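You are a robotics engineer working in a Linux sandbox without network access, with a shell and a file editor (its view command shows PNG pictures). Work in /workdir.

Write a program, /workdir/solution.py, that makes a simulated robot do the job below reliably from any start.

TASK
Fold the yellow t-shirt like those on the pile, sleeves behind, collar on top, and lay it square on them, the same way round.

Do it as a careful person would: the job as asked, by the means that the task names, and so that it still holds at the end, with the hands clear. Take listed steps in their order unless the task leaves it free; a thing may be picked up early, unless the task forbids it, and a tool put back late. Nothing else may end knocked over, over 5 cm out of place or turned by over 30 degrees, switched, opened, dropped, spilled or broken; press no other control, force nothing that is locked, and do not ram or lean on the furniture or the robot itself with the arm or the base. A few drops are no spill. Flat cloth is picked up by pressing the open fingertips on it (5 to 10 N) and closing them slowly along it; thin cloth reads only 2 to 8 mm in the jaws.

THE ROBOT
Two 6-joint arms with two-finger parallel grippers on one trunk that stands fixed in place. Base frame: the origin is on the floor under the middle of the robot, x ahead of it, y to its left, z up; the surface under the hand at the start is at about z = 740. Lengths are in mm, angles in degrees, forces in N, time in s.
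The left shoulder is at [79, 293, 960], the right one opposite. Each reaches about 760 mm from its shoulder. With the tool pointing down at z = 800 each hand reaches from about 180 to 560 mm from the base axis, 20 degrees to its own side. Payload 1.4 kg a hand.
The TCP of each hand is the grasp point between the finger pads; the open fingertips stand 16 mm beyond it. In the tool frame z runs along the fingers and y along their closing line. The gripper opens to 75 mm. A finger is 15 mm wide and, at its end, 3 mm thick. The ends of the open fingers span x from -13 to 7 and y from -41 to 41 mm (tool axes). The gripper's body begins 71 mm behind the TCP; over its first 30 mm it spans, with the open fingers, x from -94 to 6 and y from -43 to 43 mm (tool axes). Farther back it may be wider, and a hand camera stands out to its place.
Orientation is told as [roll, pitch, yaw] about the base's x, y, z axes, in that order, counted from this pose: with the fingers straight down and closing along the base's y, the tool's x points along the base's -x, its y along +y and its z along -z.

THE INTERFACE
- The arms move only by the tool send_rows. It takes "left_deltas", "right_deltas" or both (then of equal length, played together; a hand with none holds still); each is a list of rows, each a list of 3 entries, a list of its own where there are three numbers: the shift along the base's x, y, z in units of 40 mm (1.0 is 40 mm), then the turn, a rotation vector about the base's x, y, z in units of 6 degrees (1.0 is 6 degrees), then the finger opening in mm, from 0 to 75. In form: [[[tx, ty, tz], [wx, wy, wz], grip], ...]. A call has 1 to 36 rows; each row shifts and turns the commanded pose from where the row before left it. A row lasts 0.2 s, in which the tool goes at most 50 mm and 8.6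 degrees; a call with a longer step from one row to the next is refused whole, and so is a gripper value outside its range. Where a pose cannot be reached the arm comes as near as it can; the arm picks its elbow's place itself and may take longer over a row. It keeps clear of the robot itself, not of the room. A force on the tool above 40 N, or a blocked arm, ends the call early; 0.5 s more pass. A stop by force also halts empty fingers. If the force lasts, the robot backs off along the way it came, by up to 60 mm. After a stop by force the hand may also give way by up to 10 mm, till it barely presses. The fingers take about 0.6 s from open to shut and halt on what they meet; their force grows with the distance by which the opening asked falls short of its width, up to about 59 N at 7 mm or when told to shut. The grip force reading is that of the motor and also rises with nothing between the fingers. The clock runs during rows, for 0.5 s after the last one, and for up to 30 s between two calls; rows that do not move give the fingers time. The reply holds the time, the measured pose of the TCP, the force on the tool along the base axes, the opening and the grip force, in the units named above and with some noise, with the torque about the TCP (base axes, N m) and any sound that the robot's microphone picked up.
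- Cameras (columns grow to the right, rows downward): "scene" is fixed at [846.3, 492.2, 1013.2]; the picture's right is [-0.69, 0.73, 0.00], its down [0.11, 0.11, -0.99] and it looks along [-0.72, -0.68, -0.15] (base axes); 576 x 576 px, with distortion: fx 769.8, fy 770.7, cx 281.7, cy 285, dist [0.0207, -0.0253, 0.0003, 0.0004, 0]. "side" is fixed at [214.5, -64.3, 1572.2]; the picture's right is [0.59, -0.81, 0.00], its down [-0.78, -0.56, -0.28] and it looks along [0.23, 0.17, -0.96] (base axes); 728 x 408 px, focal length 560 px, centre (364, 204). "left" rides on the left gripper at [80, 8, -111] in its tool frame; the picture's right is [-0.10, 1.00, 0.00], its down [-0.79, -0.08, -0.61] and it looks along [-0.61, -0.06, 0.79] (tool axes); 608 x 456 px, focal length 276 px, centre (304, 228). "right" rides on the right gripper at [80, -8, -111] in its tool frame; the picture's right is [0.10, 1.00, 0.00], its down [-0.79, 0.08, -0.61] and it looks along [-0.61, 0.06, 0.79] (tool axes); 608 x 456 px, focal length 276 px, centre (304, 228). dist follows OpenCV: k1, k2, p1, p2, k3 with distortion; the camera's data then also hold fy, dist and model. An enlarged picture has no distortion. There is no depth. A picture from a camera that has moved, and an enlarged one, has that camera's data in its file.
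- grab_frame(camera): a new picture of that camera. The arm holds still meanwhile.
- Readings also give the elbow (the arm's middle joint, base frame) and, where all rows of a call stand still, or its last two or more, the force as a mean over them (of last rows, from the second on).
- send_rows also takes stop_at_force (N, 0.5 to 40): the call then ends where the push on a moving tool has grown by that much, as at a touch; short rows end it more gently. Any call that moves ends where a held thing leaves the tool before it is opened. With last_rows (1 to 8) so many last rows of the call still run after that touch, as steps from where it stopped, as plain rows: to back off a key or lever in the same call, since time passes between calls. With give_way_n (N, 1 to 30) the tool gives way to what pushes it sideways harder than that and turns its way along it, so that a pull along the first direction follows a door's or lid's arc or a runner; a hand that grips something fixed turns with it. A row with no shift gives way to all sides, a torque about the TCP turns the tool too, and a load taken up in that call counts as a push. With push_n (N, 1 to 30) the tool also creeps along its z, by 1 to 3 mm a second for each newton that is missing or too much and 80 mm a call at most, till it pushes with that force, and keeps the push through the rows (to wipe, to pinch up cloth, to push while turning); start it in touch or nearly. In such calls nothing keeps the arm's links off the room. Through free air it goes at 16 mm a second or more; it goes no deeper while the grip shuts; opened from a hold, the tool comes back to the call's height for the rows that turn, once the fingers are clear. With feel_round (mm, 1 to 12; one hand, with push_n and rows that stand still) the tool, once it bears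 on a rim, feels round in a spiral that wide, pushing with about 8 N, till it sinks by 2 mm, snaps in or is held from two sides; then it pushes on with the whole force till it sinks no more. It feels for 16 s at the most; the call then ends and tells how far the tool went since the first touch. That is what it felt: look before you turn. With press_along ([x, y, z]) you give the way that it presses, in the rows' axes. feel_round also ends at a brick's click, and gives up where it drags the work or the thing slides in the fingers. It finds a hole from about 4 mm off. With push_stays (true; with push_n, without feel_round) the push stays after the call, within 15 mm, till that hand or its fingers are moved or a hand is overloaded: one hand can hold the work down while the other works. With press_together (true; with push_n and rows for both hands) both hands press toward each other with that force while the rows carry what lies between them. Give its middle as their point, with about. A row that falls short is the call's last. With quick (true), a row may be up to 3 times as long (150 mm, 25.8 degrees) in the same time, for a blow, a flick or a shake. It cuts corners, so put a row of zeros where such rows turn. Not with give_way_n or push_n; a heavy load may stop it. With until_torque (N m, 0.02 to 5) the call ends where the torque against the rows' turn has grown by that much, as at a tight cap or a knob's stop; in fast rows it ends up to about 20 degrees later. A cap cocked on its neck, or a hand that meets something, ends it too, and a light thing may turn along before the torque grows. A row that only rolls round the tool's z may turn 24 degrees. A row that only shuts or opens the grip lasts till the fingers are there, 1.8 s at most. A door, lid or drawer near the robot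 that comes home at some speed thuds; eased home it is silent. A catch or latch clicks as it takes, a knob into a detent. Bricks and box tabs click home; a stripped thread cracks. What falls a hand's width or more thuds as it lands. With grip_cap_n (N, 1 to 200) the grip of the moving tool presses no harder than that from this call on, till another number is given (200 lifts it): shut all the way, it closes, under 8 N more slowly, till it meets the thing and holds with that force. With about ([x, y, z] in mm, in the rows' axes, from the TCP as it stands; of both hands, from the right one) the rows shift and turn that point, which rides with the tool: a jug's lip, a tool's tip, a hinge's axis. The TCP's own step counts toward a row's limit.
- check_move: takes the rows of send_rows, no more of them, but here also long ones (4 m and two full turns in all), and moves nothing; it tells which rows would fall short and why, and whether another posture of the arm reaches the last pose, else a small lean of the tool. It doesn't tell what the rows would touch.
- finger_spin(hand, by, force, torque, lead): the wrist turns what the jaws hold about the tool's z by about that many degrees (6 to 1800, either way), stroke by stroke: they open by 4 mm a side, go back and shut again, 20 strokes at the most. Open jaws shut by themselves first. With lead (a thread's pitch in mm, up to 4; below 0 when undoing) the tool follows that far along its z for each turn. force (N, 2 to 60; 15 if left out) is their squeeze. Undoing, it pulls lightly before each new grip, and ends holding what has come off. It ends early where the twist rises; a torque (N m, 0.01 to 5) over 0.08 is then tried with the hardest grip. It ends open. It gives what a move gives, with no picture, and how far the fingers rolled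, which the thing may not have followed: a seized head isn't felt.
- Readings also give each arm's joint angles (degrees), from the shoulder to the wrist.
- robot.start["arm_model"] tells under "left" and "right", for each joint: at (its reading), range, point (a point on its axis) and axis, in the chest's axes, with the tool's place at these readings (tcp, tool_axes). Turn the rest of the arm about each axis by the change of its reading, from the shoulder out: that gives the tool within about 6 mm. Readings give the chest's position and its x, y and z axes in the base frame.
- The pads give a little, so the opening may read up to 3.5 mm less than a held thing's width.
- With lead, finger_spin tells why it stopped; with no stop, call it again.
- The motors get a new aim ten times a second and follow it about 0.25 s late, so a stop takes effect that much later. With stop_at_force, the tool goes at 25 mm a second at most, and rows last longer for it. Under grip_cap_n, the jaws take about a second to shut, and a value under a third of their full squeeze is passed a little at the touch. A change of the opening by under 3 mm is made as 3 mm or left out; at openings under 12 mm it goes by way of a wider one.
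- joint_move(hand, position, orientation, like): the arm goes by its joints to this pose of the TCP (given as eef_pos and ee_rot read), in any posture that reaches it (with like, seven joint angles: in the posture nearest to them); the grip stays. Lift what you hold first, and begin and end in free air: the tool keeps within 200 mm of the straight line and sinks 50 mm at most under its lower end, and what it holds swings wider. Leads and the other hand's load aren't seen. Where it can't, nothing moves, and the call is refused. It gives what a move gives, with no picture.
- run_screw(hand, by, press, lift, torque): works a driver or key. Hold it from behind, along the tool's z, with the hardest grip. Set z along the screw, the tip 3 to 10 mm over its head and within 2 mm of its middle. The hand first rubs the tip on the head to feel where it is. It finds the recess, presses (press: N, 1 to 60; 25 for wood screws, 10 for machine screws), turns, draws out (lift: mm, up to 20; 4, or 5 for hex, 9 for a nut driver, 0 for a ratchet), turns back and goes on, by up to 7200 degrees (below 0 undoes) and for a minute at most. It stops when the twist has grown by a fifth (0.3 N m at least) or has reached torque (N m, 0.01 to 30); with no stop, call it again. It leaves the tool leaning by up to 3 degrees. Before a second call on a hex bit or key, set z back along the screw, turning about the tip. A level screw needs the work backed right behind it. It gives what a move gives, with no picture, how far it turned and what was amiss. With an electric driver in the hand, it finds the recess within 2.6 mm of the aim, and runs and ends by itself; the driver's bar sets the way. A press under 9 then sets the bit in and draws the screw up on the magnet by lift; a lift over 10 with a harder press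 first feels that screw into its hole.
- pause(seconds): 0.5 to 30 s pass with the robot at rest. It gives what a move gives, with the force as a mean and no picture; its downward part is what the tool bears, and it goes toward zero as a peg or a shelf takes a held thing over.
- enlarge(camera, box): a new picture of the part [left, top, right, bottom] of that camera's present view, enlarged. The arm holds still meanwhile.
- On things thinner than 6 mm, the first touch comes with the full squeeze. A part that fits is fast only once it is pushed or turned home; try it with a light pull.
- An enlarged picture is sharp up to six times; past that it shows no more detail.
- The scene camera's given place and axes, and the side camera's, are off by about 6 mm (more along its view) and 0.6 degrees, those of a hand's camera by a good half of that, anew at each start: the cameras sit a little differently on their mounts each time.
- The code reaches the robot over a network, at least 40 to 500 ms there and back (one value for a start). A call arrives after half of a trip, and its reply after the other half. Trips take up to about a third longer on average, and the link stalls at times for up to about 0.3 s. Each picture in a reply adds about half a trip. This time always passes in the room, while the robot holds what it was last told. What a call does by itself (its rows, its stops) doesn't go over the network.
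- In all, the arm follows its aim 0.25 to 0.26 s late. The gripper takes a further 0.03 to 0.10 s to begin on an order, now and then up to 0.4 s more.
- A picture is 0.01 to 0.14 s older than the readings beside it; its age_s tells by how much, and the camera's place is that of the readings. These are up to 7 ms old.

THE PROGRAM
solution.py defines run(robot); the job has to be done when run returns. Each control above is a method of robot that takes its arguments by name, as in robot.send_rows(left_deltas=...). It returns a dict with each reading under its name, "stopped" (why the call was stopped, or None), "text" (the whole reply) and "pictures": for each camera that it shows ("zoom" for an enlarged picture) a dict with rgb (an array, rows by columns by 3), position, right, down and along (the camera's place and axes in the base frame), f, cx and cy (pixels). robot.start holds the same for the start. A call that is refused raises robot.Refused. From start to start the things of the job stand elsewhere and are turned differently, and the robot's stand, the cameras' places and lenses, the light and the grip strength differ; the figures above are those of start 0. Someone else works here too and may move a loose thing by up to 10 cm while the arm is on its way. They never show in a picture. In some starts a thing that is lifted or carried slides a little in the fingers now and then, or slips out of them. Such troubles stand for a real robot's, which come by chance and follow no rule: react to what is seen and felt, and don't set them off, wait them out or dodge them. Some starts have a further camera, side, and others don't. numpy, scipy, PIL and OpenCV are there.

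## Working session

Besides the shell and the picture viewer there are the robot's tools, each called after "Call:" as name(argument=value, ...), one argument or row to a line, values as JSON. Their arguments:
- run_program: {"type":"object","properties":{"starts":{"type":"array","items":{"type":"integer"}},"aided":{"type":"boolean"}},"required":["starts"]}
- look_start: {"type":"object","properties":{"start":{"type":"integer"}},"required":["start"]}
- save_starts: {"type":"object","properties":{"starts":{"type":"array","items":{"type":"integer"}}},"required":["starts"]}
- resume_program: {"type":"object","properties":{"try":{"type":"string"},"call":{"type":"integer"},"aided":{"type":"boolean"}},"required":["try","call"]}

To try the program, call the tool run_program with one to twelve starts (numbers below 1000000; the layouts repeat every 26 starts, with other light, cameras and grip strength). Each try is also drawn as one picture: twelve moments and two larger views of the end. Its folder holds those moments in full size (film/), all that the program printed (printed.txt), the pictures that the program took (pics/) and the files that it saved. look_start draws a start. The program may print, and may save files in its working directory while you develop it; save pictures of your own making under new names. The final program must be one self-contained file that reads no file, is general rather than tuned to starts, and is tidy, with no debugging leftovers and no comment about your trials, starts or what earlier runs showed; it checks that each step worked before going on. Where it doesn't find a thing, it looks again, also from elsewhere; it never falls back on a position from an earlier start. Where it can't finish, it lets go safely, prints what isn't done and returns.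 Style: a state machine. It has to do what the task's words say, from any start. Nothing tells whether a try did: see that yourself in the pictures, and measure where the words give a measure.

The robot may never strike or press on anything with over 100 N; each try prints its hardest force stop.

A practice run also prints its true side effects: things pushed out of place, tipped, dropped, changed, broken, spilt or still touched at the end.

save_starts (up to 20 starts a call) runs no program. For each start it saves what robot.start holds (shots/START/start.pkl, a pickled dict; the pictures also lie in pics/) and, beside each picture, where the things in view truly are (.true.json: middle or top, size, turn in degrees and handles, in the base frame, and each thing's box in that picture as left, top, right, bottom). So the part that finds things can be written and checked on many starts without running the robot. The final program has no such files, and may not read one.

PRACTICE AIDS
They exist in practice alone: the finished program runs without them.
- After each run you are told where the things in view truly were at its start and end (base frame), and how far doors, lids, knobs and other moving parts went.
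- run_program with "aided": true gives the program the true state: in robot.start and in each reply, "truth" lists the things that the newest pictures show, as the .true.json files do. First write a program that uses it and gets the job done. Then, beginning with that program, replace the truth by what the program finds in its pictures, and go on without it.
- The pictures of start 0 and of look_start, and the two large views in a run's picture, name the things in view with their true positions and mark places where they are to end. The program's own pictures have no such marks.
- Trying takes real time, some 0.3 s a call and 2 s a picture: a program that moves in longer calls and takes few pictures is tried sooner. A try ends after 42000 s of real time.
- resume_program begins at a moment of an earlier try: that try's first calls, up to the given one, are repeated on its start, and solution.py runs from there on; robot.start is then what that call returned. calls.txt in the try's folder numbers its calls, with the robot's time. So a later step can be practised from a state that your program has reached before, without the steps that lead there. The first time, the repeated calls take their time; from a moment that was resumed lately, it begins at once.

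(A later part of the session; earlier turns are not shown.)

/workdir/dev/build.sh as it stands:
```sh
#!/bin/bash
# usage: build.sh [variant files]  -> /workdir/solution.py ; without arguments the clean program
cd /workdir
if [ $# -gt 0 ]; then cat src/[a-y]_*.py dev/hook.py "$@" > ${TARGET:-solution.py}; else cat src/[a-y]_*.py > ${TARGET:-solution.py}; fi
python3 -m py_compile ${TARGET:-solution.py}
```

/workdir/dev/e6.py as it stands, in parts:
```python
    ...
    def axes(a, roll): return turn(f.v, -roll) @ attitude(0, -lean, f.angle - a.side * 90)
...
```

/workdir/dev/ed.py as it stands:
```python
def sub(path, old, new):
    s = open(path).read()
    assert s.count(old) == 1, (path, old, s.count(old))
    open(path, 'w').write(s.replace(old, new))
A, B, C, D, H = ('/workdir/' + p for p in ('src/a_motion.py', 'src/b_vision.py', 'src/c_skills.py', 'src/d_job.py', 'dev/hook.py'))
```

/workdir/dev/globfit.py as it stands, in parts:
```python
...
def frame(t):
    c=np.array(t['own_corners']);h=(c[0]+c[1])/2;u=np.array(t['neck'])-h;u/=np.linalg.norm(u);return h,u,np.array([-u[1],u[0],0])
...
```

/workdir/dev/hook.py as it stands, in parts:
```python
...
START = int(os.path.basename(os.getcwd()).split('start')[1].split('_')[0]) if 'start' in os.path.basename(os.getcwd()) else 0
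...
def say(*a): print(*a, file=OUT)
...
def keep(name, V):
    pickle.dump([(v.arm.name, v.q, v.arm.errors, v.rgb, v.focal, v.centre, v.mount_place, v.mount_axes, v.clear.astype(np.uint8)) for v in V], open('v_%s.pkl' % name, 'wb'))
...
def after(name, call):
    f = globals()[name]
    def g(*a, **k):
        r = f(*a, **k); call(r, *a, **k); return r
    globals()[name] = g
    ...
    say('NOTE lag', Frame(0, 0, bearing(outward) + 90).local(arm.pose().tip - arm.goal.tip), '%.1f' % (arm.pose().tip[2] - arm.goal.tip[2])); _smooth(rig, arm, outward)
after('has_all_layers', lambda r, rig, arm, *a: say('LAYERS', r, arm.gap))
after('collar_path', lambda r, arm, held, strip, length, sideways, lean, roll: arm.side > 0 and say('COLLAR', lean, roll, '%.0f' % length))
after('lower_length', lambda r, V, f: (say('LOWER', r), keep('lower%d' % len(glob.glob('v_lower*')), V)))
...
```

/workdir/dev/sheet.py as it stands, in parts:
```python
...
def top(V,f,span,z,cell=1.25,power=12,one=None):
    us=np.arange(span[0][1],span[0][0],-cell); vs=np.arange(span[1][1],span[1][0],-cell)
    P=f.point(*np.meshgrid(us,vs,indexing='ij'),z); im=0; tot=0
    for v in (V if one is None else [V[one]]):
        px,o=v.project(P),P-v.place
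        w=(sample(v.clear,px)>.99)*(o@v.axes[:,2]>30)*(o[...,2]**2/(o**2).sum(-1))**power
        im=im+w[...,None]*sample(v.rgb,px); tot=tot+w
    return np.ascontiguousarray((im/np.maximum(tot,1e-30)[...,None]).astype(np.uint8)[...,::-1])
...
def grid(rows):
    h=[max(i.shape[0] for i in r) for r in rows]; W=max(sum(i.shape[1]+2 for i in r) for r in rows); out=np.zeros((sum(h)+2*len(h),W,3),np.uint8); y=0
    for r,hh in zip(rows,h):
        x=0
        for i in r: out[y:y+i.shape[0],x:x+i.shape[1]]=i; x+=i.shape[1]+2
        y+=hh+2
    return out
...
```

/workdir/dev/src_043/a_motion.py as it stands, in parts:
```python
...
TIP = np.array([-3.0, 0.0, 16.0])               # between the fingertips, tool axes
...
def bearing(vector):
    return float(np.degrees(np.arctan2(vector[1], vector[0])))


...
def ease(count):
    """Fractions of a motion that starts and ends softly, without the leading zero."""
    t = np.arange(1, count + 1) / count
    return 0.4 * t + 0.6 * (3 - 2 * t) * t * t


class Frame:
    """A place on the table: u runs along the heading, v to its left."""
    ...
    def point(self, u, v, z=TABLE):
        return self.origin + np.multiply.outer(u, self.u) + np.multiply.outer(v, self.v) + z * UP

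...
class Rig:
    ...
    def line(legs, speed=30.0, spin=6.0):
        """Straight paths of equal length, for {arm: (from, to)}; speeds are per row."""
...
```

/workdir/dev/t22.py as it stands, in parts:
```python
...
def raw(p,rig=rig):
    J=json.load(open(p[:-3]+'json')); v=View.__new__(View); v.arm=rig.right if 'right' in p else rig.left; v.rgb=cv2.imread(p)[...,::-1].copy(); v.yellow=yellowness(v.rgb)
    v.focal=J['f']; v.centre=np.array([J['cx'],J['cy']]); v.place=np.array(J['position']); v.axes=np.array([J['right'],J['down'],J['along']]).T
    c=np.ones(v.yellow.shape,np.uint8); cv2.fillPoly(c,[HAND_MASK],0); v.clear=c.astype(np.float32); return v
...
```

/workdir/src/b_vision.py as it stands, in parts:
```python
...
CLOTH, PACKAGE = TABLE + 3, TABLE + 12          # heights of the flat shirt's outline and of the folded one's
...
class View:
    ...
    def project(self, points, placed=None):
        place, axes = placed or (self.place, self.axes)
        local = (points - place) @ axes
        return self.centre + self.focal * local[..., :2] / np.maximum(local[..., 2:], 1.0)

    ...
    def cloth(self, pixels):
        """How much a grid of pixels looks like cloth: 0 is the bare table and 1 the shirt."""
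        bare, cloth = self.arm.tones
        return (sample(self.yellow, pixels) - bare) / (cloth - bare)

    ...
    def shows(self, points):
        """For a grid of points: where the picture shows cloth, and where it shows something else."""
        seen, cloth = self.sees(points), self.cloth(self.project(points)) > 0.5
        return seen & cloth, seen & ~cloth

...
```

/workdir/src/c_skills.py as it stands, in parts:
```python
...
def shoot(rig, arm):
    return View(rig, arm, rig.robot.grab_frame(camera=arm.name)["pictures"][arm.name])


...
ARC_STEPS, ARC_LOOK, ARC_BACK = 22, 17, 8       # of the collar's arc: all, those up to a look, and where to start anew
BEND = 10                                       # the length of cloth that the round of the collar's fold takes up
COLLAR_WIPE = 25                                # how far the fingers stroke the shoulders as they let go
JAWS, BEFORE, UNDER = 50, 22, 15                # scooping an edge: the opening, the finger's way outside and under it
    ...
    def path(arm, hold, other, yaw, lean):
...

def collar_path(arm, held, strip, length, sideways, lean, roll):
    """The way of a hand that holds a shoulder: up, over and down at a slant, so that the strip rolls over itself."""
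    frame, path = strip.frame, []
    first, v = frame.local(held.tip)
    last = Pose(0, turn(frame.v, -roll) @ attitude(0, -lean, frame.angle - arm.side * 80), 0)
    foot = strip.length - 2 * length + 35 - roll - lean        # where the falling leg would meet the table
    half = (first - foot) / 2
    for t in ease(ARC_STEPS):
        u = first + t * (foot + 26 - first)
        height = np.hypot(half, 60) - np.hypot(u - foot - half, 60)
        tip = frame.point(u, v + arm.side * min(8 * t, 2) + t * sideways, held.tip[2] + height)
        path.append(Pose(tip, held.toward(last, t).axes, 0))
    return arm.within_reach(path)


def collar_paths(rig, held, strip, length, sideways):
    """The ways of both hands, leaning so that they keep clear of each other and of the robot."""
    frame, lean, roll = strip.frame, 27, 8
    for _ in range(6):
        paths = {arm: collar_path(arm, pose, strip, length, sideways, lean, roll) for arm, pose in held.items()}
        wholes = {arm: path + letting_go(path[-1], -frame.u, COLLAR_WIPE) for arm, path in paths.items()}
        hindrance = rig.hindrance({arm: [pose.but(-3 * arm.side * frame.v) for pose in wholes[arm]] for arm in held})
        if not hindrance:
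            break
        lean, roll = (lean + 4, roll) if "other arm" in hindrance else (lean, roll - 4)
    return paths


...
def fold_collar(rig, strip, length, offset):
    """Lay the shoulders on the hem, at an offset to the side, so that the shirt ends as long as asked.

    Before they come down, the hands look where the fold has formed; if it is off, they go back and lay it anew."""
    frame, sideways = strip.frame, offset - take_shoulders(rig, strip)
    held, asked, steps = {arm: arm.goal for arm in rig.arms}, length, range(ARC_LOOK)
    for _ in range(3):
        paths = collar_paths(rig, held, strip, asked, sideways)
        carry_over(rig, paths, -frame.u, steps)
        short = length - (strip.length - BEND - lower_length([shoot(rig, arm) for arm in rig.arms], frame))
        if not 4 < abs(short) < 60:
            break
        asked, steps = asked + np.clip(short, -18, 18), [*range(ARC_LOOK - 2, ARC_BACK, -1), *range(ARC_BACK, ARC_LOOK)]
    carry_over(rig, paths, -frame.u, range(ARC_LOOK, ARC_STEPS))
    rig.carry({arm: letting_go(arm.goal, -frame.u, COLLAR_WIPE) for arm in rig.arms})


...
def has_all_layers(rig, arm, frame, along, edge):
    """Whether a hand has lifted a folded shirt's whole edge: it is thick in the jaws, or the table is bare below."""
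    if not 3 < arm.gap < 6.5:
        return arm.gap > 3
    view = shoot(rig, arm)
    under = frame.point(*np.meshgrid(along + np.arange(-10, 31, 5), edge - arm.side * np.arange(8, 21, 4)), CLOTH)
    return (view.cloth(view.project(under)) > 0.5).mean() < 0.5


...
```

View /workdir/dev/v.jpg

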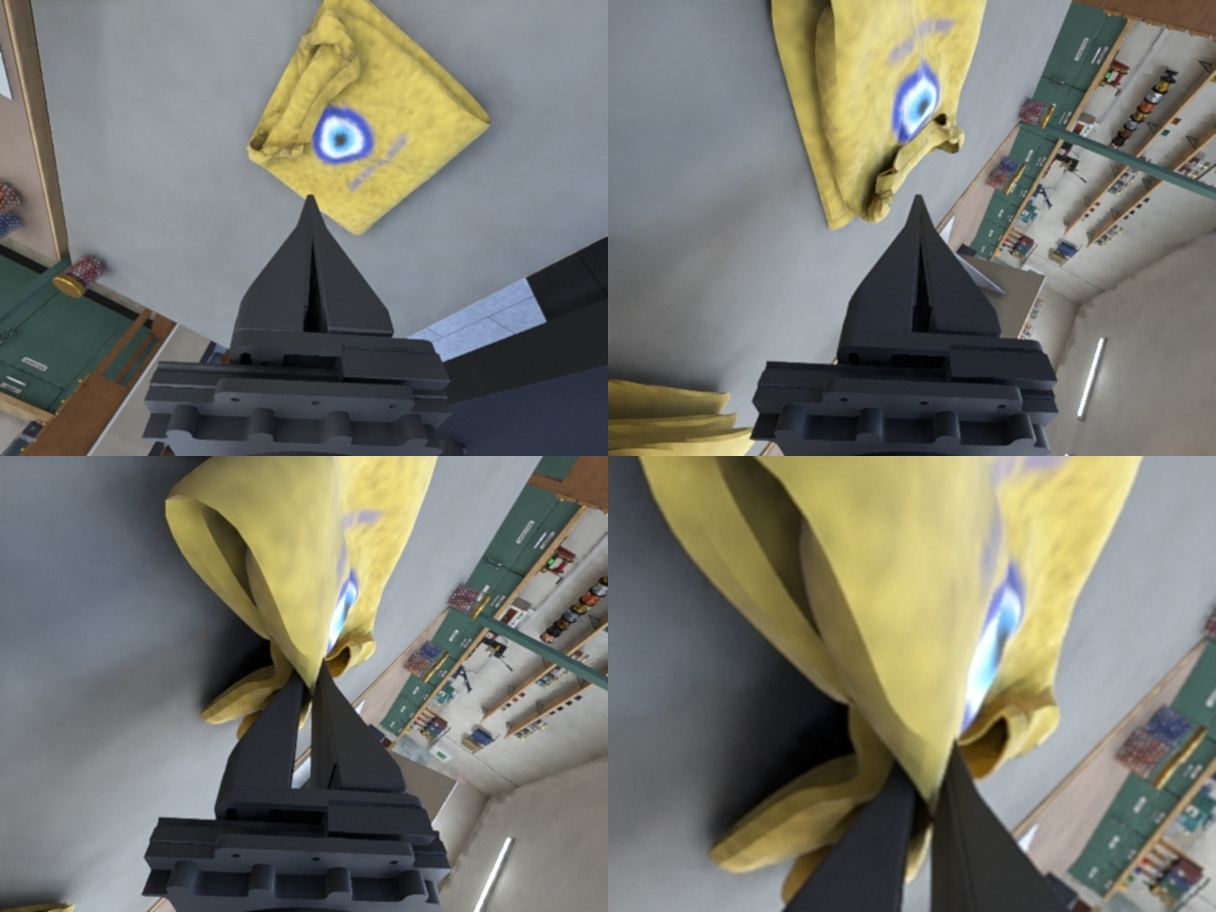

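```bash
cd /workdir && python3 - <<'E'
import cv2,numpy as np,glob,json
z=lambda i,x,y:cv2.resize(i[y:y+260,x:x+280],None,fx=1.6,fy=1.6,interpolation=cv2.INTER_CUBIC)
P=['runs/045_start2887/pics/248_right.png','runs/045_start2902/pics/276_right.png','runs/045_start2888/pics/298_right.png']
cv2.imwrite('dev/v.jpg',np.hstack([z(cv2.imread(p),130,30) for p in P]))
E
for d in runs/044_start28{60,70,76}; do grep -B11 -A3 SCOOP $d/out.txt | cut -c1-130; done; grep -h LAYERS runs/04[0-4]_*/out.txt | sort -k3 -n | tr '\n' ' ' | sed 's/LAYERS//g'
```

```text
  #237 send_ t=251.4 r [445.7 -93.4 804.3] [60.1 -3.5 -4.5] g50.2 F[0.5 -0.1 0.4]  
  #238 send_ t=252.4 r [448.7 -92.1 805.4] [60.4 -4.6 -4.6] g50.2 F[3.1 -0.9 -1.4]  
  #239 send_ t=253.3 r [448.7 -90.9 806.5] [60.7 -4.7 -4.5] g50.2 F[2.4 0.1 -0.6]  
  #240 send_ t=255.7 r [452.7 -92.7 783.3] [60.5 -4.8 -4.8] g50.2 F[-2.3 0.1 1.3]  
  #241 send_ t=256.5 r [451.0 -91.6 780.2] [60.4 -4.7 -4.6] g50.2 F[-0.4 -1.3 4.9]  
  #242 send_ t=257.2 r [450.8 -91.8 780.0] [60.6 -4.6 -4.5] g50.2 F[-1.5 -1.7 5.2]  
  #243 send_ t=258.0 r [451.7 -91.2 780.8] [60.9 -5.0 -4.5] g50.2 F[0.3 0.0 2.2]  
  #244 send_ t=259.2 r [452.0 -83.7 780.8] [61.2 -4.3 -4.8] g50.2 F[-2.6 -3.5 3.5]  
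  #245 send_ t=260.2 r [452.3 -70.6 781.3] [61.4 -4.6 -4.3] g50.2 F[-3.2 -0.7 1.9]  
  #246 send_ t=261.6 r [455.2 -55.3 781.4] [61.4 -4.8 -4.2] g50.2 F[-2.7 -1.9 1.8]  
  #247 send_ t=263.7 r [458.7 -41.0 769.9] [61.5 -5.0 -4.0] g6.8 F[-3.4 -1.4 2.3]  
SCOOP 6.8 [449.2 -31.1 742.4]
  #248 send_ t=265.5 r [458.2 -47.4 822.1] [52.2 -4.1 -3.5] g6.8 F[-0.3 -0.4 -2.5]  
LAYERS True 6.8
  #249 send_ t=272.3 r [440.6 -390.0 844.7] [20.0 -4.3 -7.7] g6.5 F[-0.1 0.3 1.2]  
MISSING 0.00
  #230 send_ t=355.6 r [412.1 -167.1 793.8] [57.8 0.1 -1.1] g50.2 F[0.1 -0.2 0.7]  
  #231 send_ t=357.0 r [422.2 -166.9 795.8] [57.8 -1.9 -1.3] g50.2 F[0.8 -0.2 -0.8]  
  #232 send_ t=358.3 r [407.7 -166.4 795.4] [58.0 2.0 -1.4] g50.2 F[2.6 0.1 -1.5]  
  #233 send_ t=361.1 r [419.2 -166.5 772.0] [57.8 -1.2 -1.3] g50.2 F[-2.6 0.4 1.5]  
  #234 send_ t=362.4 r [418.9 -167.1 771.7] [57.7 -0.9 -1.4] g50.2 F[-2.7 0.1 4.0]  
  #235 send_ t=363.7 r [418.3 -167.6 772.3] [57.7 -0.3 -1.4] g50.2 F[-3.7 0.8 1.9]  
  #236 send_ t=365.3 r [418.9 -162.4 771.8] [58.6 0.1 -2.5] g49.8 F[2.7 -7.4 2.3]  
  #237 send_ t=366.8 r [416.8 -149.5 772.1] [58.7 -0.6 -1.5] g50.2 F[3.1 -3.3 -0.2]  
  #238 send_ t=368.6 r [417.4 -133.9 772.0] [58.5 -0.2 -1.7] g50.2 F[2.6 -5.7 0.6]  
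  #239 send_ t=371.2 r [422.8 -116.0 764.1] [58.8 -1.2 -1.3] g8.0 F[-1.5 -1.4 2.6]  
SCOOP 8.0 [427.6 -104.2 748.5]
  #240 send_ t=373.4 r [420.5 -124.0 810.5] [49.1 -0.4 -0.6] g8.0 F[0.4 1.0 -2.0]  
LAYERS True 8.0
  #241 send_ t=380.8 r [385.8 -468.1 843.4] [18.8 0.1 -3.8] g7.6 F[-4.0 3.2 0.1]  
MISSING 0.00
  #226 send_ t=290.7 r [479.6 -168.9 786.1] [55.2 0.2 -30.3] g49.6 F[-1.4 -1.0 0.4]  
  #227 send_ t=291.9 r [487.5 -168.9 790.0] [56.2 -1.3 -30.4] g49.6 F[-3.5 -1.2 0.4]  
  #228 send_ t=293.1 r [486.1 -168.0 791.0] [56.7 -0.8 -30.4] g49.6 F[1.1 -0.6 2.0]  
  #229 send_ t=295.7 r [482.6 -168.3 764.0] [55.8 -0.3 -29.9] g49.6 F[-2.8 0.2 1.4]  
  #230 send_ t=296.6 r [482.7 -168.2 762.7] [55.7 0.0 -30.1] g49.6 F[-2.7 -1.6 4.2]  
  #231 send_ t=297.6 r [484.1 -168.2 763.6] [56.0 -0.3 -30.2] g49.6 F[-1.3 -0.9 3.2]  
  #232 send_ t=299.0 r [492.2 -159.3 766.9] [56.7 -0.5 -29.9] g49.6 F[-3.1 -0.8 1.7]  
  #233 send_ t=300.1 r [496.4 -150.7 763.4] [56.5 -0.6 -29.8] g49.6 F[-2.8 -1.1 1.7]  
  #234 send_ t=301.7 r [506.5 -137.7 763.0] [56.6 -0.7 -29.9] g49.6 F[-3.2 -0.6 2.6]  
  #235 send_ t=304.1 r [513.2 -126.8 749.9] [56.4 -0.8 -30.0] g8.2 F[-3.9 -1.4 2.8]  
SCOOP 8.2 [527.4 -118.0 741.9]
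  #236 send_ t=306.1 r [505.9 -134.2 802.9] [46.5 -0.2 -29.5] g8.2 F[0.1 -0.4 -2.5]  
LAYERS True 8.2
  #237 send_ t=313.3 r [372.6 -447.2 838.9] [17.7 2.1 -28.0] g7.5 F[0.9 0.3 1.6]  
 True 6.3  True 6.5  True 6.5  True 6.5  True 6.5  True 6.5  True 6.8  True 6.8  True 7.0  True 7.0  True 7.2  True 7.2  True 7.4  True 7.6  True 7.8  True 8.0  True 8.1  True 8.1  True 8.2  True 8.4  True 8.4  True 8.4  True 8.7 
```

View /workdir/dev/v.jpg

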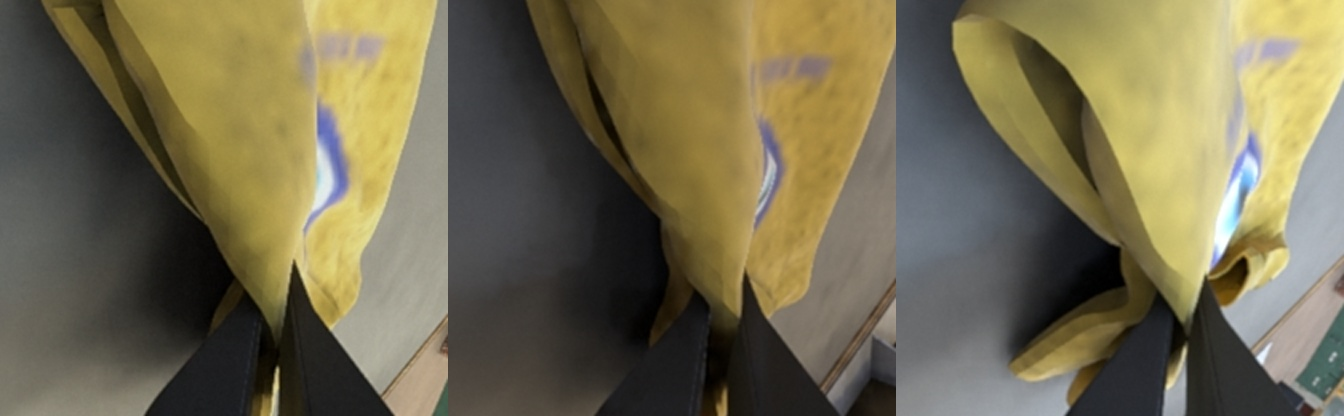

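```bash
cd /workdir && python3 - <<'E'
import cv2,numpy as np,glob,json
def span(p):
    im=cv2.imread(p).astype(float); g=im.max(2); out=[]
    for y in (250,260,270,280):
        r=g[y]; 
        # left edge of the left finger, right edge of the right finger
        gl=np.abs(np.diff(cv2.GaussianBlur(im[y-1:y+2].mean(0)[None],(0,0),0.8)[0],axis=0)).sum(1)
        xl=int(304-(y-195)*0.72); xr=int(304+(y-195)*0.72)
        out.append((xl-25+gl[xl-25:xl+22].argmax(), xr-18+gl[xr-18:xr+32].argmax()))
    return out
R=[('045_start2887',235,248),('045_start2902',262,276),('045_start2888',287,298)]
ims=[]
for d,a,b in R:
    A,B=('runs/%s/pics/%d_right.png'%(d,k) for k in (a,b))
    sa,sb=np.array(span(A)),np.array(span(B)); print(d,(sb-sa).T.tolist())
    ims.append(np.vstack([cv2.resize((cv2.imread(p)[230:340,190:430]/255.)**0.5,None,fx=2.2,fy=2.2) for p in (A,B)]))
cv2.imwrite('dev/v.jpg',np.hstack(ims)*255)
E
```

```text
045_start2887 [[-13, -12, -13, -13], [10, 9, 10, 11]]
045_start2902 [[-12, -14, -13, -14], [9, 5, 20, 9]]
045_start2888 [[-21, -25, -23, -18], [9, 9, 16, 21]][ WARN:0@0.213] global loadsave.cpp:1063 imwrite_ Unsupported depth image for selected encoder is fallbacked to CV_8U.
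```

View /workdir/dev/v.jpg

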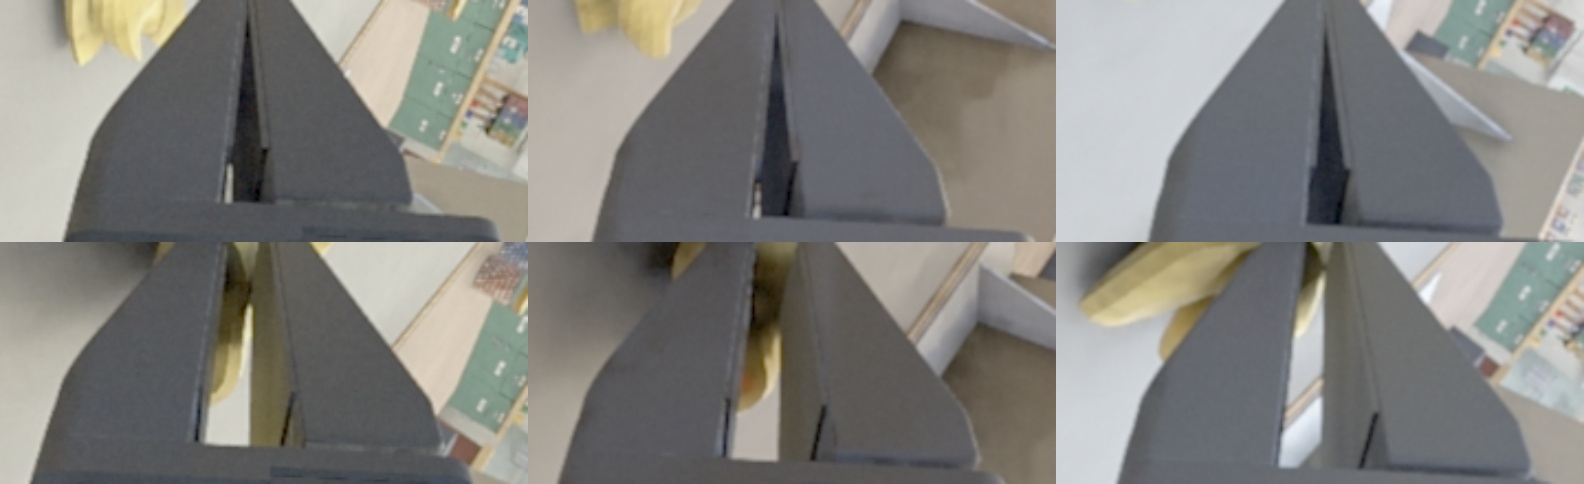

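```bash
cd /workdir && cat > dev/t25.py <<'E'
import sys; sys.path.insert(0,'/workdir/dev')
from t22 import *
def tool(v):
    s=v.arm.side; M=np.array([[-.1*s,1,0],[-.79,-.08*s,-.61],[-.61,-.06*s,.79]]).T; t=v.axes@np.linalg.inv(M); return v.place-t@np.array([80,8*s,-111])+t@TIP,t
rows=[]
for d,a,b in [('045_start2887',235,248),('045_start2902',262,276),('045_start2888',287,298)]:
    A,B=(raw('/workdir/runs/%s/pics/%d_right.png'%(d,k)) for k in (a,b)); p,t=tool(B); f=Frame(*p[:2],bearing(-t[:,0]))
    ims=[top([v],f,((-120,160),(-60,120)),CLOTH,0.8) for v in (A,B)]
    for im in ims: cv2.line(im,(150,0),(150,350),(0,0,255)); cv2.line(im,(0,200),(225,200),(0,0,255))
    rows+=ims
cv2.imwrite('/workdir/dev/v.jpg',grid([rows]))
E
python3 dev/t25.py
```

```text
(no output)
```

View /workdir/dev/v.jpg

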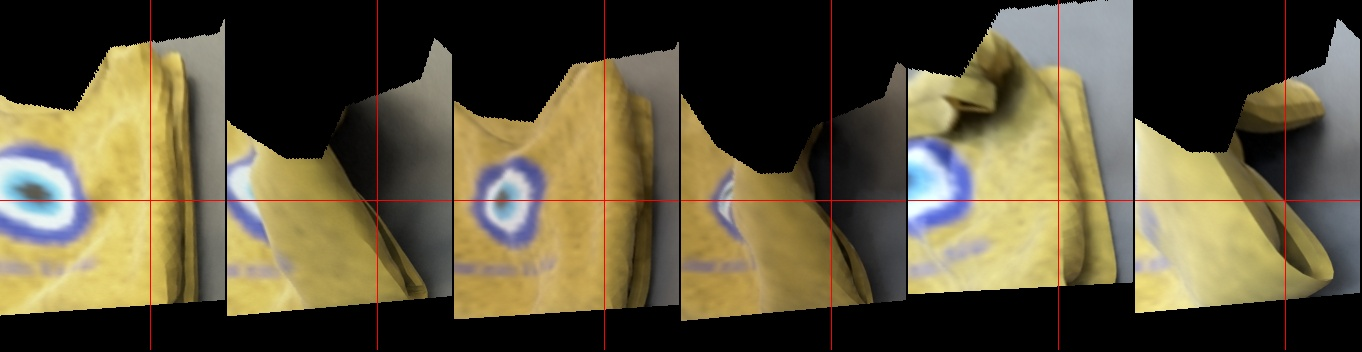

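```bash
cd /workdir && cp -r src dev/src_045 && python3 - <<'E'
import sys; sys.path.insert(0,'dev')
from ed import *
sub(C,'''COLLAR_WIPE = 25  ''','''TAUT = 10                                       # how much farther the shoulders are pulled, so that the collar lies flat
COLLAR_WIPE = 25  ''')
sub(C,'''def collar_path(arm, held, strip, length, sideways, lean, roll):
    """The way of a hand that holds a shoulder: up, over and down at a slant, so that the strip rolls over itself."""
''','''def collar_path(arm, held, strip, length, pull, sideways, lean, roll):
    """The way of a hand that holds a shoulder: up, over and down at a slant, so that the strip rolls over itself.

    Once the fold has formed, the last steps go farther by the pull, which takes the slack out of the upper half."""
''')
sub(C,'''    for t in ease(ARC_STEPS):
        u = first''','''    for t, pulled in zip(ease(ARC_STEPS), np.interp(range(ARC_STEPS), (ARC_LOOK - 1, ARC_STEPS - 1), (0, pull))):
        u = first''')
sub(C,"tip = frame.point(u, v + arm.side * min(8 * t, 2)","tip = frame.point(u - pulled, v + arm.side * min(8 * t, 2)")
sub(C,"def collar_paths(rig, held, strip, length, sideways):","def collar_paths(rig, held, strip, *shape):")
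sub(C,"collar_path(arm, pose, strip, length, sideways, lean, roll) for","collar_path(arm, pose, strip, *shape, lean, roll) for")
sub(C,"paths = collar_paths(rig, held, strip, asked, sideways)","paths = collar_paths(rig, held, strip, asked, max(2 * (length - asked) + TAUT, 0), sideways)")
sub(C,'''    """Whether a hand has lifted a folded shirt's whole edge: it is thick in the jaws, or the table is bare below."""
    if not 3 < arm.gap < 6.5:
        return arm.gap > 3
    view = shoot(rig, arm)
    under = frame.point(*np.meshgrid(along + np.arange(-10, 31, 5), edge - arm.side * np.arange(8, 21, 4)), CLOTH)
    return (view.cloth(view.project(under)) > 0.5).mean() < 0.5
''','''    """Whether a hand has lifted a folded shirt's whole edge: it is thick in the jaws, or the table is bare below."""
    under = frame.point(*np.meshgrid(along + np.arange(-10, 91, 5), edge - arm.side * np.arange(8, 21, 4)), CLOTH)
    return arm.gap > 6.7 or arm.gap > 3 and shoot(rig, arm).shows(under)[0].mean() < 0.15
''')
sub(H,"lambda r, arm, held, strip, length, sideways, lean, roll: arm.side > 0 and say('COLLAR', lean, roll, '%.0f' % length))","lambda r, arm, held, strip, length, pull, sideways, lean, roll: arm.side > 0 and say('COLLAR', lean, roll, '%.0f %.0f' % (length, pull)))")
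sub(H,"after('has_all_layers', lambda r, rig, arm, *a: say('LAYERS', r, arm.gap))",'''def layers(r, rig, arm, frame, along, edge):
    v = shoot(rig, arm); under = frame.point(*np.meshgrid(along + np.arange(-10, 91, 5), edge - arm.side * np.arange(8, 21, 4)), CLOTH)
    keep('lift%d' % len(glob.glob('v_lift*')), [v]); say('LAYERS', r, arm.gap, '%.2f %.2f' % tuple(x.mean() for x in v.shows(under)), frame.point(along, edge)[:2], frame.angle)
after('has_all_layers', layers)''')
E
cat > dev/v1.py <<'E'
_layers = has_all_layers
def has_all_layers(rig, *a):
    r = _layers(rig, *a); rig.scoops = getattr(rig, 'scoops', 0) + 1
    return r and (rig.scoops > 1 or START % 2 == 0)
E
rm -rf runs/040_* runs/041_* runs/043_*; dev/build.sh dev/v1.py && cat dev/dry.py | head -30; timeout 550 python3 dev/dry.py 2 | tail -5; df -h /workdir | tail -1
```

```text
"""kinematic dry run of solution.py with rendered flat shapes"""
import sys,os,pickle,json,numpy as np,cv2,time
n=int(sys.argv[1]);d='/tmp/dry/000_start%d'%n;os.system('rm -rf '+d);os.makedirs(d,exist_ok=True);os.chdir(d)
SRC=os.environ.get('TARGET','/workdir/solution.py')
G={};exec(compile(open(SRC).read(),SRC,'exec'),G);globals().update({k:v for k,v in G.items() if k[0]!='_' and k not in('n','d')})
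def folded_shape(L,W=180): return np.array([(0,-W/2),(0,W/2),(L-19,W/2),(L-8,62),(L+3,52),(L-6,38),(L-12,0),(L-6,-38),(L+3,-52),(L-8,-62),(L-19,-W/2)])
class Dry:
    class Refused(Exception): pass
    def __init__(s,n):
        s.start=pickle.load(open('/workdir/shots/%d/start.pkl'%(n%26),'rb'));s.A={h:Arm(h,s.start) for h in('left','right')};s.t=0
        T=[];import glob
        for f in sorted(glob.glob('/workdir/shots/%d/pics/*.true.json'%(n%26))):
            j=json.load(open(f));T+=j if isinstance(j,list) else j.get('things',[])
        s.cmd={h:list(a.chain(a.q)[:2]) for h,a in s.A.items()};s.mount={}
        for h,a in s.A.items():
            p=s.start['pictures'][h];tcp,tool=s.cmd[h];s.mount[h]=(tool.T@(np.array(p['position'])-tcp),tool.T@np.array([p['right'],p['down'],p['along']]).T,p)
        t=[t for t in T if 'own_corners' in t][0];c=np.array(t['own_corners']);h=(c[0]+c[1])/2
        s.f=Frame(h[0],h[1],bearing(np.array(t['neck'])-h));s.shape=outline(PATTERN);s.z=743;s.mark=False
        x,y,a=pickle.load(open('/workdir/dev/piles.pkl','rb')).get(n%26,(420,-520,-80));s.q=Frame(*(np.array([x,y,0])-110*heading(a+90))[:2],a+90);s.pinched=0
    def reply(s):
        r=dict(clock=s.t,stopped=None,text='')
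        for h,a in s.A.items():
            q=np.insert(a.q,2,0);tcp,tool=a.chain(a.q)[:2]
            r.update({h+'_joint angles':q,h+'_finger_gap':max(a.gap,7*s.pinched),h+'_ft_force':[0,0,0],h+'_eef_pos':tcp,h+'_ee_rot':Rotation.from_matrix(tool@TOOL_DOWN.T).as_euler('xyz',degrees=True),h+'_gripper_force':0})
        return r
    def send_rows(s,**k):
        for h,a in s.A.items():
            rows=k.get(h+'_deltas') or []
            assert len(rows)<=36
            for t,w,g in rows:
The shirt lies folded on the pile.
dry 2 sim 257 s, real 12 s
/dev/vda        252G  4.5G   77G   6% /
```

Call:
run_program(
  starts=[2912,2913,2914,2915,2917,2920,2922,2925,2928,2931,2936,2937],
  aided=true,
)

```text
start 2912: the program ran to its end; ended at 311 s after 256 calls; force stops 0; side effects: none; picture: runs/046_start2912/film.png
truly, at the start (base frame, mm): yellow t-shirt middle [519.0, 19.0, 742.0], its own corners (two of the hem, then the upper outer ends) [[313.0, -178.0, 742.0], [266.0, 151.0, 742.0], [597.0, 285.0, 743.0], [668.0, -215.0, 743.0]], the middle of its top edge [720.0, 48.0, 742.0], 100% lying open; folded yellow t-shirt middle [456.0, -315.0, 792.0], turned -99.0 degrees; folded yellow t-shirt middle [458.0, -329.0, 771.0], turned -98.0 degrees; folded yellow t-shirt middle [464.0, -325.0, 750.0], turned -100.0 degrees
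truly, at the end (base frame, mm): yellow t-shirt middle [443.0, -310.0, 814.0], its own corners (two of the hem, then the upper outer ends) [[546.0, -283.0, 811.0], [533.0, -362.0, 817.0], [456.0, -279.0, 810.0], [463.0, -356.0, 821.0]], the middle of its top edge [551.0, -325.0, 810.0], 28% lying open; folded yellow t-shirt middle [456.0, -315.0, 792.0], turned -99.0 degrees; folded yellow t-shirt middle [458.0, -329.0, 771.0], turned -98.0 degrees; folded yellow t-shirt middle [464.0, -325.0, 750.0], turned -100.0 degrees
The shirt lies folded on the pile.

start 2913: the program ran to its end; ended at 331 s after 295 calls; force stops 0; side effects: none; picture: runs/046_start2913/film.png
truly, at the start (base frame, mm): yellow t-shirt middle [446.0, 55.0, 742.0], its own corners (two of the hem, then the upper outer ends) [[226.0, -126.0, 742.0], [204.0, 206.0, 742.0], [544.0, 315.0, 743.0], [577.0, -189.0, 743.0]], the middle of its top edge [648.0, 69.0, 742.0], 100% lying open; folded yellow t-shirt middle [297.0, -369.0, 792.0], turned -99.0 degrees; folded yellow t-shirt middle [299.0, -382.0, 771.0], turned -98.0 degrees; folded yellow t-shirt middle [305.0, -378.0, 750.0], turned -101.0 degrees
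truly, at the end (base frame, mm): yellow t-shirt middle [281.0, -367.0, 816.0], its own corners (two of the hem, then the upper outer ends) [[380.0, -345.0, 812.0], [349.0, -429.0, 816.0], [267.0, -354.0, 807.0], [270.0, -339.0, 810.0]], the middle of its top edge [390.0, -385.0, 804.0], 30% lying open; folded yellow t-shirt middle [297.0, -369.0, 792.0], turned -99.0 degrees; folded yellow t-shirt middle [299.0, -382.0, 771.0], turned -98.0 degrees; folded yellow t-shirt middle [305.0, -378.0, 750.0], turned -101.0 degrees
Trouble in lay_on: the jaws do not hold all layers of the shirt
The shirt lies folded on the pile.

start 2914: the program ran to its end; ended at 373 s after 252 calls; force stops 0; side effects: none; picture: runs/046_start2914/film.png
truly, at the start (base frame, mm): yellow t-shirt middle [498.0, 139.0, 742.0], its own corners (two of the hem, then the upper outer ends) [[315.0, -81.0, 742.0], [232.0, 242.0, 742.0], [546.0, 412.0, 743.0], [672.0, -77.0, 743.0]], the middle of its top edge [694.0, 190.0, 742.0], 100% lying open; folded yellow t-shirt middle [540.0, -360.0, 792.0], turned -93.0 degrees
truly, at the end (base frame, mm): yellow t-shirt middle [522.0, -358.0, 815.0], its own corners (two of the hem, then the upper outer ends) [[625.0, -330.0, 816.0], [606.0, -410.0, 818.0], [534.0, -324.0, 812.0], [518.0, -375.0, 811.0]], the middle of its top edge [630.0, -354.0, 811.0], 28% lying open; folded yellow t-shirt middle [540.0, -361.0, 792.0], turned -92.0 degrees; folded yellow t-shirt middle [544.0, -368.0, 771.0], turned -91.0 degrees; folded yellow t-shirt middle [549.0, -365.0, 750.0], turned -94.0 degrees
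The shirt lies folded on the pile.

start 2915: the program ran to its end; ended at 360 s after 327 calls; force stops 0; side effects: none; picture: runs/046_start2915/film.png
truly, at the start (base frame, mm): yellow t-shirt middle [415.0, -22.0, 742.0], its own corners (two of the hem, then the upper outer ends) [[170.0, -168.0, 742.0], [198.0, 164.0, 742.0], [551.0, 220.0, 743.0], [508.0, -283.0, 743.0]], the middle of its top edge [617.0, -38.0, 742.0], 100% lying open; folded yellow t-shirt middle [382.0, -492.0, 792.0], turned -72.0 degrees; folded yellow t-shirt middle [388.0, -497.0, 771.0], turned -71.0 degrees; folded yellow t-shirt middle [391.0, -488.0, 750.0], turned -73.0 degrees
truly, at the end (base frame, mm): yellow t-shirt middle [365.0, -496.0, 816.0], its own corners (two of the hem, then the upper outer ends) [[449.0, -437.0, 812.0], [458.0, -498.0, 817.0], [361.0, -469.0, 811.0], [369.0, -530.0, 826.0]], the middle of its top edge [469.0, -453.0, 804.0], 27% lying open; folded yellow t-shirt middle [382.0, -492.0, 792.0], turned -72.0 degrees; folded yellow t-shirt middle [388.0, -497.0, 771.0], turned -71.0 degrees; folded yellow t-shirt middle [391.0, -488.0, 750.0], turned -73.0 degrees
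Trouble in lay_on: the jaws do not hold all layers of the shirt
The shirt lies folded on the pile.

start 2917: the program ran to its end; ended at 477 s after 321 calls; force stops 0; side effects: none; picture: runs/046_start2917/film.png
truly, at the start (base frame, mm): yellow t-shirt middle [464.0, 90.0, 742.0], its own corners (two of the hem, then the upper outer ends) [[223.0, -62.0, 742.0], [243.0, 270.0, 742.0], [594.0, 335.0, 743.0], [563.0, -169.0, 743.0]], the middle of its top edge [667.0, 77.0, 742.0], 100% lying open; folded yellow t-shirt middle [367.0, -347.0, 792.0], turned -96.0 degrees; folded yellow t-shirt middle [370.0, -358.0, 771.0], turned -95.0 degrees; folded yellow t-shirt middle [376.0, -355.0, 750.0], turned -98.0 degrees
truly, at the end (base frame, mm): yellow t-shirt middle [350.0, -349.0, 814.0], its own corners (two of the hem, then the upper outer ends) [[447.0, -334.0, 813.0], [427.0, -398.0, 819.0], [351.0, -332.0, 810.0], [353.0, -381.0, 820.0]], the middle of its top edge [463.0, -345.0, 804.0], 28% lying open; folded yellow t-shirt middle [367.0, -347.0, 792.0], turned -96.0 degrees; folded yellow t-shirt middle [370.0, -358.0, 771.0], turned -95.0 degrees; folded yellow t-shirt middle [376.0, -355.0, 750.0], turned -98.0 degrees
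Trouble in lay_on: the jaws do not hold all layers of the shirt
The shirt lies folded on the pile.

start 2920: the program ran to its end; ended at 299 s after 239 calls; force stops 0; side effects: none; picture: runs/046_start2920/film.png
truly, at the start (base frame, mm): yellow t-shirt middle [476.0, 73.0, 742.0], its own corners (two of the hem, then the upper outer ends) [[313.0, -161.0, 742.0], [202.0, 153.0, 742.0], [500.0, 349.0, 743.0], [668.0, -127.0, 743.0]], the middle of its top edge [667.0, 141.0, 742.0], 100% lying open; folded yellow t-shirt middle [367.0, -401.0, 792.0], turned -103.0 degrees; folded yellow t-shirt middle [368.0, -414.0, 771.0], turned -102.0 degrees; folded yellow t-shirt middle [374.0, -408.0, 750.0], turned -105.0 degrees
truly, at the end (base frame, mm): yellow t-shirt middle [354.0, -390.0, 816.0], its own corners (two of the hem, then the upper outer ends) [[453.0, -381.0, 812.0], [422.0, -478.0, 812.0], [348.0, -356.0, 812.0], [343.0, -375.0, 817.0]], the middle of its top edge [463.0, -421.0, 804.0], 28% lying open; folded yellow t-shirt middle [367.0, -401.0, 792.0], turned -103.0 degrees; folded yellow t-shirt middle [368.0, -415.0, 771.0], turned -102.0 degrees; folded yellow t-shirt middle [374.0, -408.0, 750.0], turned -105.0 degrees
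The shirt lies folded on the pile.

start 2922: the program ran to its end; ended at 269 s after 229 calls; force stops 0; side effects: none; picture: runs/046_start2922/film.png
truly, at the start (base frame, mm): yellow t-shirt middle [490.0, 60.0, 742.0], its own corners (two of the hem, then the upper outer ends) [[323.0, -171.0, 742.0], [218.0, 145.0, 742.0], [519.0, 336.0, 743.0], [678.0, -143.0, 743.0]], the middle of its top edge [682.0, 124.0, 742.0], 100% lying open; folded yellow t-shirt middle [399.0, -400.0, 792.0], turned -95.0 degrees; folded yellow t-shirt middle [402.0, -410.0, 771.0], turned -94.0 degrees; folded yellow t-shirt middle [407.0, -407.0, 750.0], turned -97.0 degrees
truly, at the end (base frame, mm): yellow t-shirt middle [385.0, -401.0, 815.0], its own corners (two of the hem, then the upper outer ends) [[482.0, -373.0, 812.0], [464.0, -451.0, 811.0], [418.0, -352.0, 812.0], [402.0, -457.0, 818.0]], the middle of its top edge [496.0, -409.0, 804.0], 28% lying open; folded yellow t-shirt middle [399.0, -400.0, 792.0], turned -95.0 degrees; folded yellow t-shirt middle [402.0, -410.0, 771.0], turned -94.0 degrees; folded yellow t-shirt middle [407.0, -407.0, 750.0], turned -97.0 degrees
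The shirt lies folded on the pile.

start 2925: the program ran to its end; ended at 452 s after 317 calls; force stops 0; side effects: none; picture: runs/046_start2925/film.png
truly, at the start (base frame, mm): yellow t-shirt middle [487.0, 62.0, 742.0], its own corners (two of the hem, then the upper outer ends) [[233.0, -67.0, 742.0], [284.0, 262.0, 742.0], [639.0, 294.0, 743.0], [562.0, -205.0, 743.0]], the middle of its top edge [687.0, 31.0, 742.0], 100% lying open; folded yellow t-shirt middle [371.0, -384.0, 792.0], turned -90.0 degrees; folded yellow t-shirt middle [378.0, -390.0, 771.0], turned -88.0 degrees; folded yellow t-shirt middle [381.0, -385.0, 750.0], turned -91.0 degrees
truly, at the end (base frame, mm): yellow t-shirt middle [361.0, -377.0, 815.0], its own corners (two of the hem, then the upper outer ends) [[450.0, -343.0, 818.0], [445.0, -401.0, 813.0], [370.0, -319.0, 811.0], [388.0, -426.0, 820.0]], the middle of its top edge [470.0, -368.0, 806.0], 26% lying open; folded yellow t-shirt middle [371.0, -384.0, 792.0], turned -90.0 degrees; folded yellow t-shirt middle [378.0, -390.0, 771.0], turned -88.0 degrees; folded yellow t-shirt middle [381.0, -385.0, 750.0], turned -91.0 degrees
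Trouble in lay_on: the jaws do not hold all layers of the shirt
The shirt lies folded on the pile.

start 2928: the program ran to its end; ended at 351 s after 306 calls; force stops 0; side effects: none; picture: runs/046_start2928/film.png
truly, at the start (base frame, mm): yellow t-shirt middle [520.0, 83.0, 742.0], its own corners (two of the hem, then the upper outer ends) [[281.0, -73.0, 742.0], [297.0, 260.0, 742.0], [646.0, 329.0, 743.0], [623.0, -175.0, 743.0]], the middle of its top edge [723.0, 73.0, 742.0], 100% lying open; folded yellow t-shirt middle [421.0, -392.0, 792.0], turned -121.0 degrees; folded yellow t-shirt middle [418.0, -396.0, 771.0], turned -120.0 degrees; folded yellow t-shirt middle [426.0, -394.0, 750.0], turned -122.0 degrees
truly, at the end (base frame, mm): yellow t-shirt middle [421.0, -357.0, 813.0], its own corners (two of the hem, then the upper outer ends) [[515.0, -388.0, 812.0], [474.0, -454.0, 812.0], [436.0, -309.0, 812.0], [412.0, -401.0, 820.0]], the middle of its top edge [521.0, -410.0, 812.0], 27% lying open; folded yellow t-shirt middle [421.0, -393.0, 792.0], turned -121.0 degrees; folded yellow t-shirt middle [418.0, -396.0, 771.0], turned -120.0 degrees; folded yellow t-shirt middle [426.0, -394.0, 750.0], turned -122.0 degrees
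Not done: the folded shirt does not lie square on the pile.

start 2931: the program ran to its end; ended at 393 s after 348 calls; force stops 0; side effects: none; picture: runs/046_start2931/film.png
truly, at the start (base frame, mm): yellow t-shirt middle [496.0, -42.0, 742.0], its own corners (two of the hem, then the upper outer ends) [[243.0, -173.0, 742.0], [291.0, 156.0, 742.0], [646.0, 191.0, 743.0], [573.0, -308.0, 743.0]], the middle of its top edge [697.0, -71.0, 742.0], 100% lying open; folded yellow t-shirt middle [491.0, -580.0, 792.0], turned -74.0 degrees; folded yellow t-shirt middle [497.0, -584.0, 771.0], turned -73.0 degrees; folded yellow t-shirt middle [501.0, -575.0, 750.0], turned -76.0 degrees
truly, at the end (base frame, mm): yellow t-shirt middle [478.0, -589.0, 816.0], its own corners (two of the hem, then the upper outer ends) [[547.0, -527.0, 818.0], [559.0, -600.0, 808.0], [496.0, -543.0, 812.0], [520.0, -632.0, 824.0]], the middle of its top edge [561.0, -557.0, 804.0], 27% lying open; folded yellow t-shirt middle [491.0, -580.0, 792.0], turned -74.0 degrees; folded yellow t-shirt middle [497.0, -584.0, 771.0], turned -73.0 degrees; folded yellow t-shirt middle [501.0, -575.0, 750.0], turned -76.0 degrees
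Trouble in lay_on: the jaws do not hold all layers of the shirt
Trouble in lay_on: the jaws do not hold all layers of the shirt
The shirt lies folded on the pile.

start 2936: the program ran to its end; ended at 415 s after 263 calls; force stops 0; side effects: none; picture: runs/046_start2936/film.png
truly, at the start (base frame, mm): yellow t-shirt middle [505.0, 106.0, 742.0], its own corners (two of the hem, then the upper outer ends) [[291.0, -83.0, 742.0], [258.0, 248.0, 742.0], [594.0, 368.0, 743.0], [644.0, -134.0, 743.0]], the middle of its top edge [707.0, 126.0, 742.0], 100% lying open; folded yellow t-shirt middle [475.0, -348.0, 792.0], turned -101.0 degrees; folded yellow t-shirt middle [477.0, -363.0, 771.0], turned -100.0 degrees; folded yellow t-shirt middle [483.0, -356.0, 750.0], turned -102.0 degrees
truly, at the end (base frame, mm): yellow t-shirt middle [457.0, -344.0, 814.0], its own corners (two of the hem, then the upper outer ends) [[554.0, -338.0, 813.0], [543.0, -408.0, 814.0], [455.0, -330.0, 810.0], [446.0, -339.0, 816.0]], the middle of its top edge [566.0, -357.0, 808.0], 30% lying open; folded yellow t-shirt middle [475.0, -349.0, 792.0], turned -101.0 degrees; folded yellow t-shirt middle [477.0, -363.0, 771.0], turned -100.0 degrees; folded yellow t-shirt middle [483.0, -356.0, 750.0], turned -102.0 degrees
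The shirt lies folded on the pile.

start 2937: the program ran to its end; ended at 387 s after 313 calls; force stops 0; side effects: none; picture: runs/046_start2937/film.png
truly, at the start (base frame, mm): yellow t-shirt middle [540.0, 103.0, 742.0], its own corners (two of the hem, then the upper outer ends) [[302.0, -53.0, 742.0], [316.0, 279.0, 742.0], [666.0, 350.0, 743.0], [644.0, -154.0, 743.0]], the middle of its top edge [743.0, 94.0, 742.0], 100% lying open; folded yellow t-shirt middle [492.0, -352.0, 792.0], turned -91.0 degrees; folded yellow t-shirt middle [497.0, -359.0, 771.0], turned -90.0 degrees; folded yellow t-shirt middle [501.0, -355.0, 750.0], turned -93.0 degrees
truly, at the end (base frame, mm): yellow t-shirt middle [475.0, -350.0, 817.0], its own corners (two of the hem, then the upper outer ends) [[565.0, -302.0, 812.0], [559.0, -382.0, 811.0], [484.0, -310.0, 811.0], [505.0, -397.0, 823.0]], the middle of its top edge [575.0, -366.0, 804.0], 26% lying open; folded yellow t-shirt middle [492.0, -352.0, 792.0], turned -91.0 degrees; folded yellow t-shirt middle [497.0, -359.0, 771.0], turned -90.0 degrees; folded yellow t-shirt middle [501.0, -355.0, 750.0], turned -93.0 degrees
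Trouble in lay_on: the jaws do not hold all layers of the shirt
The shirt lies folded on the pile.
```

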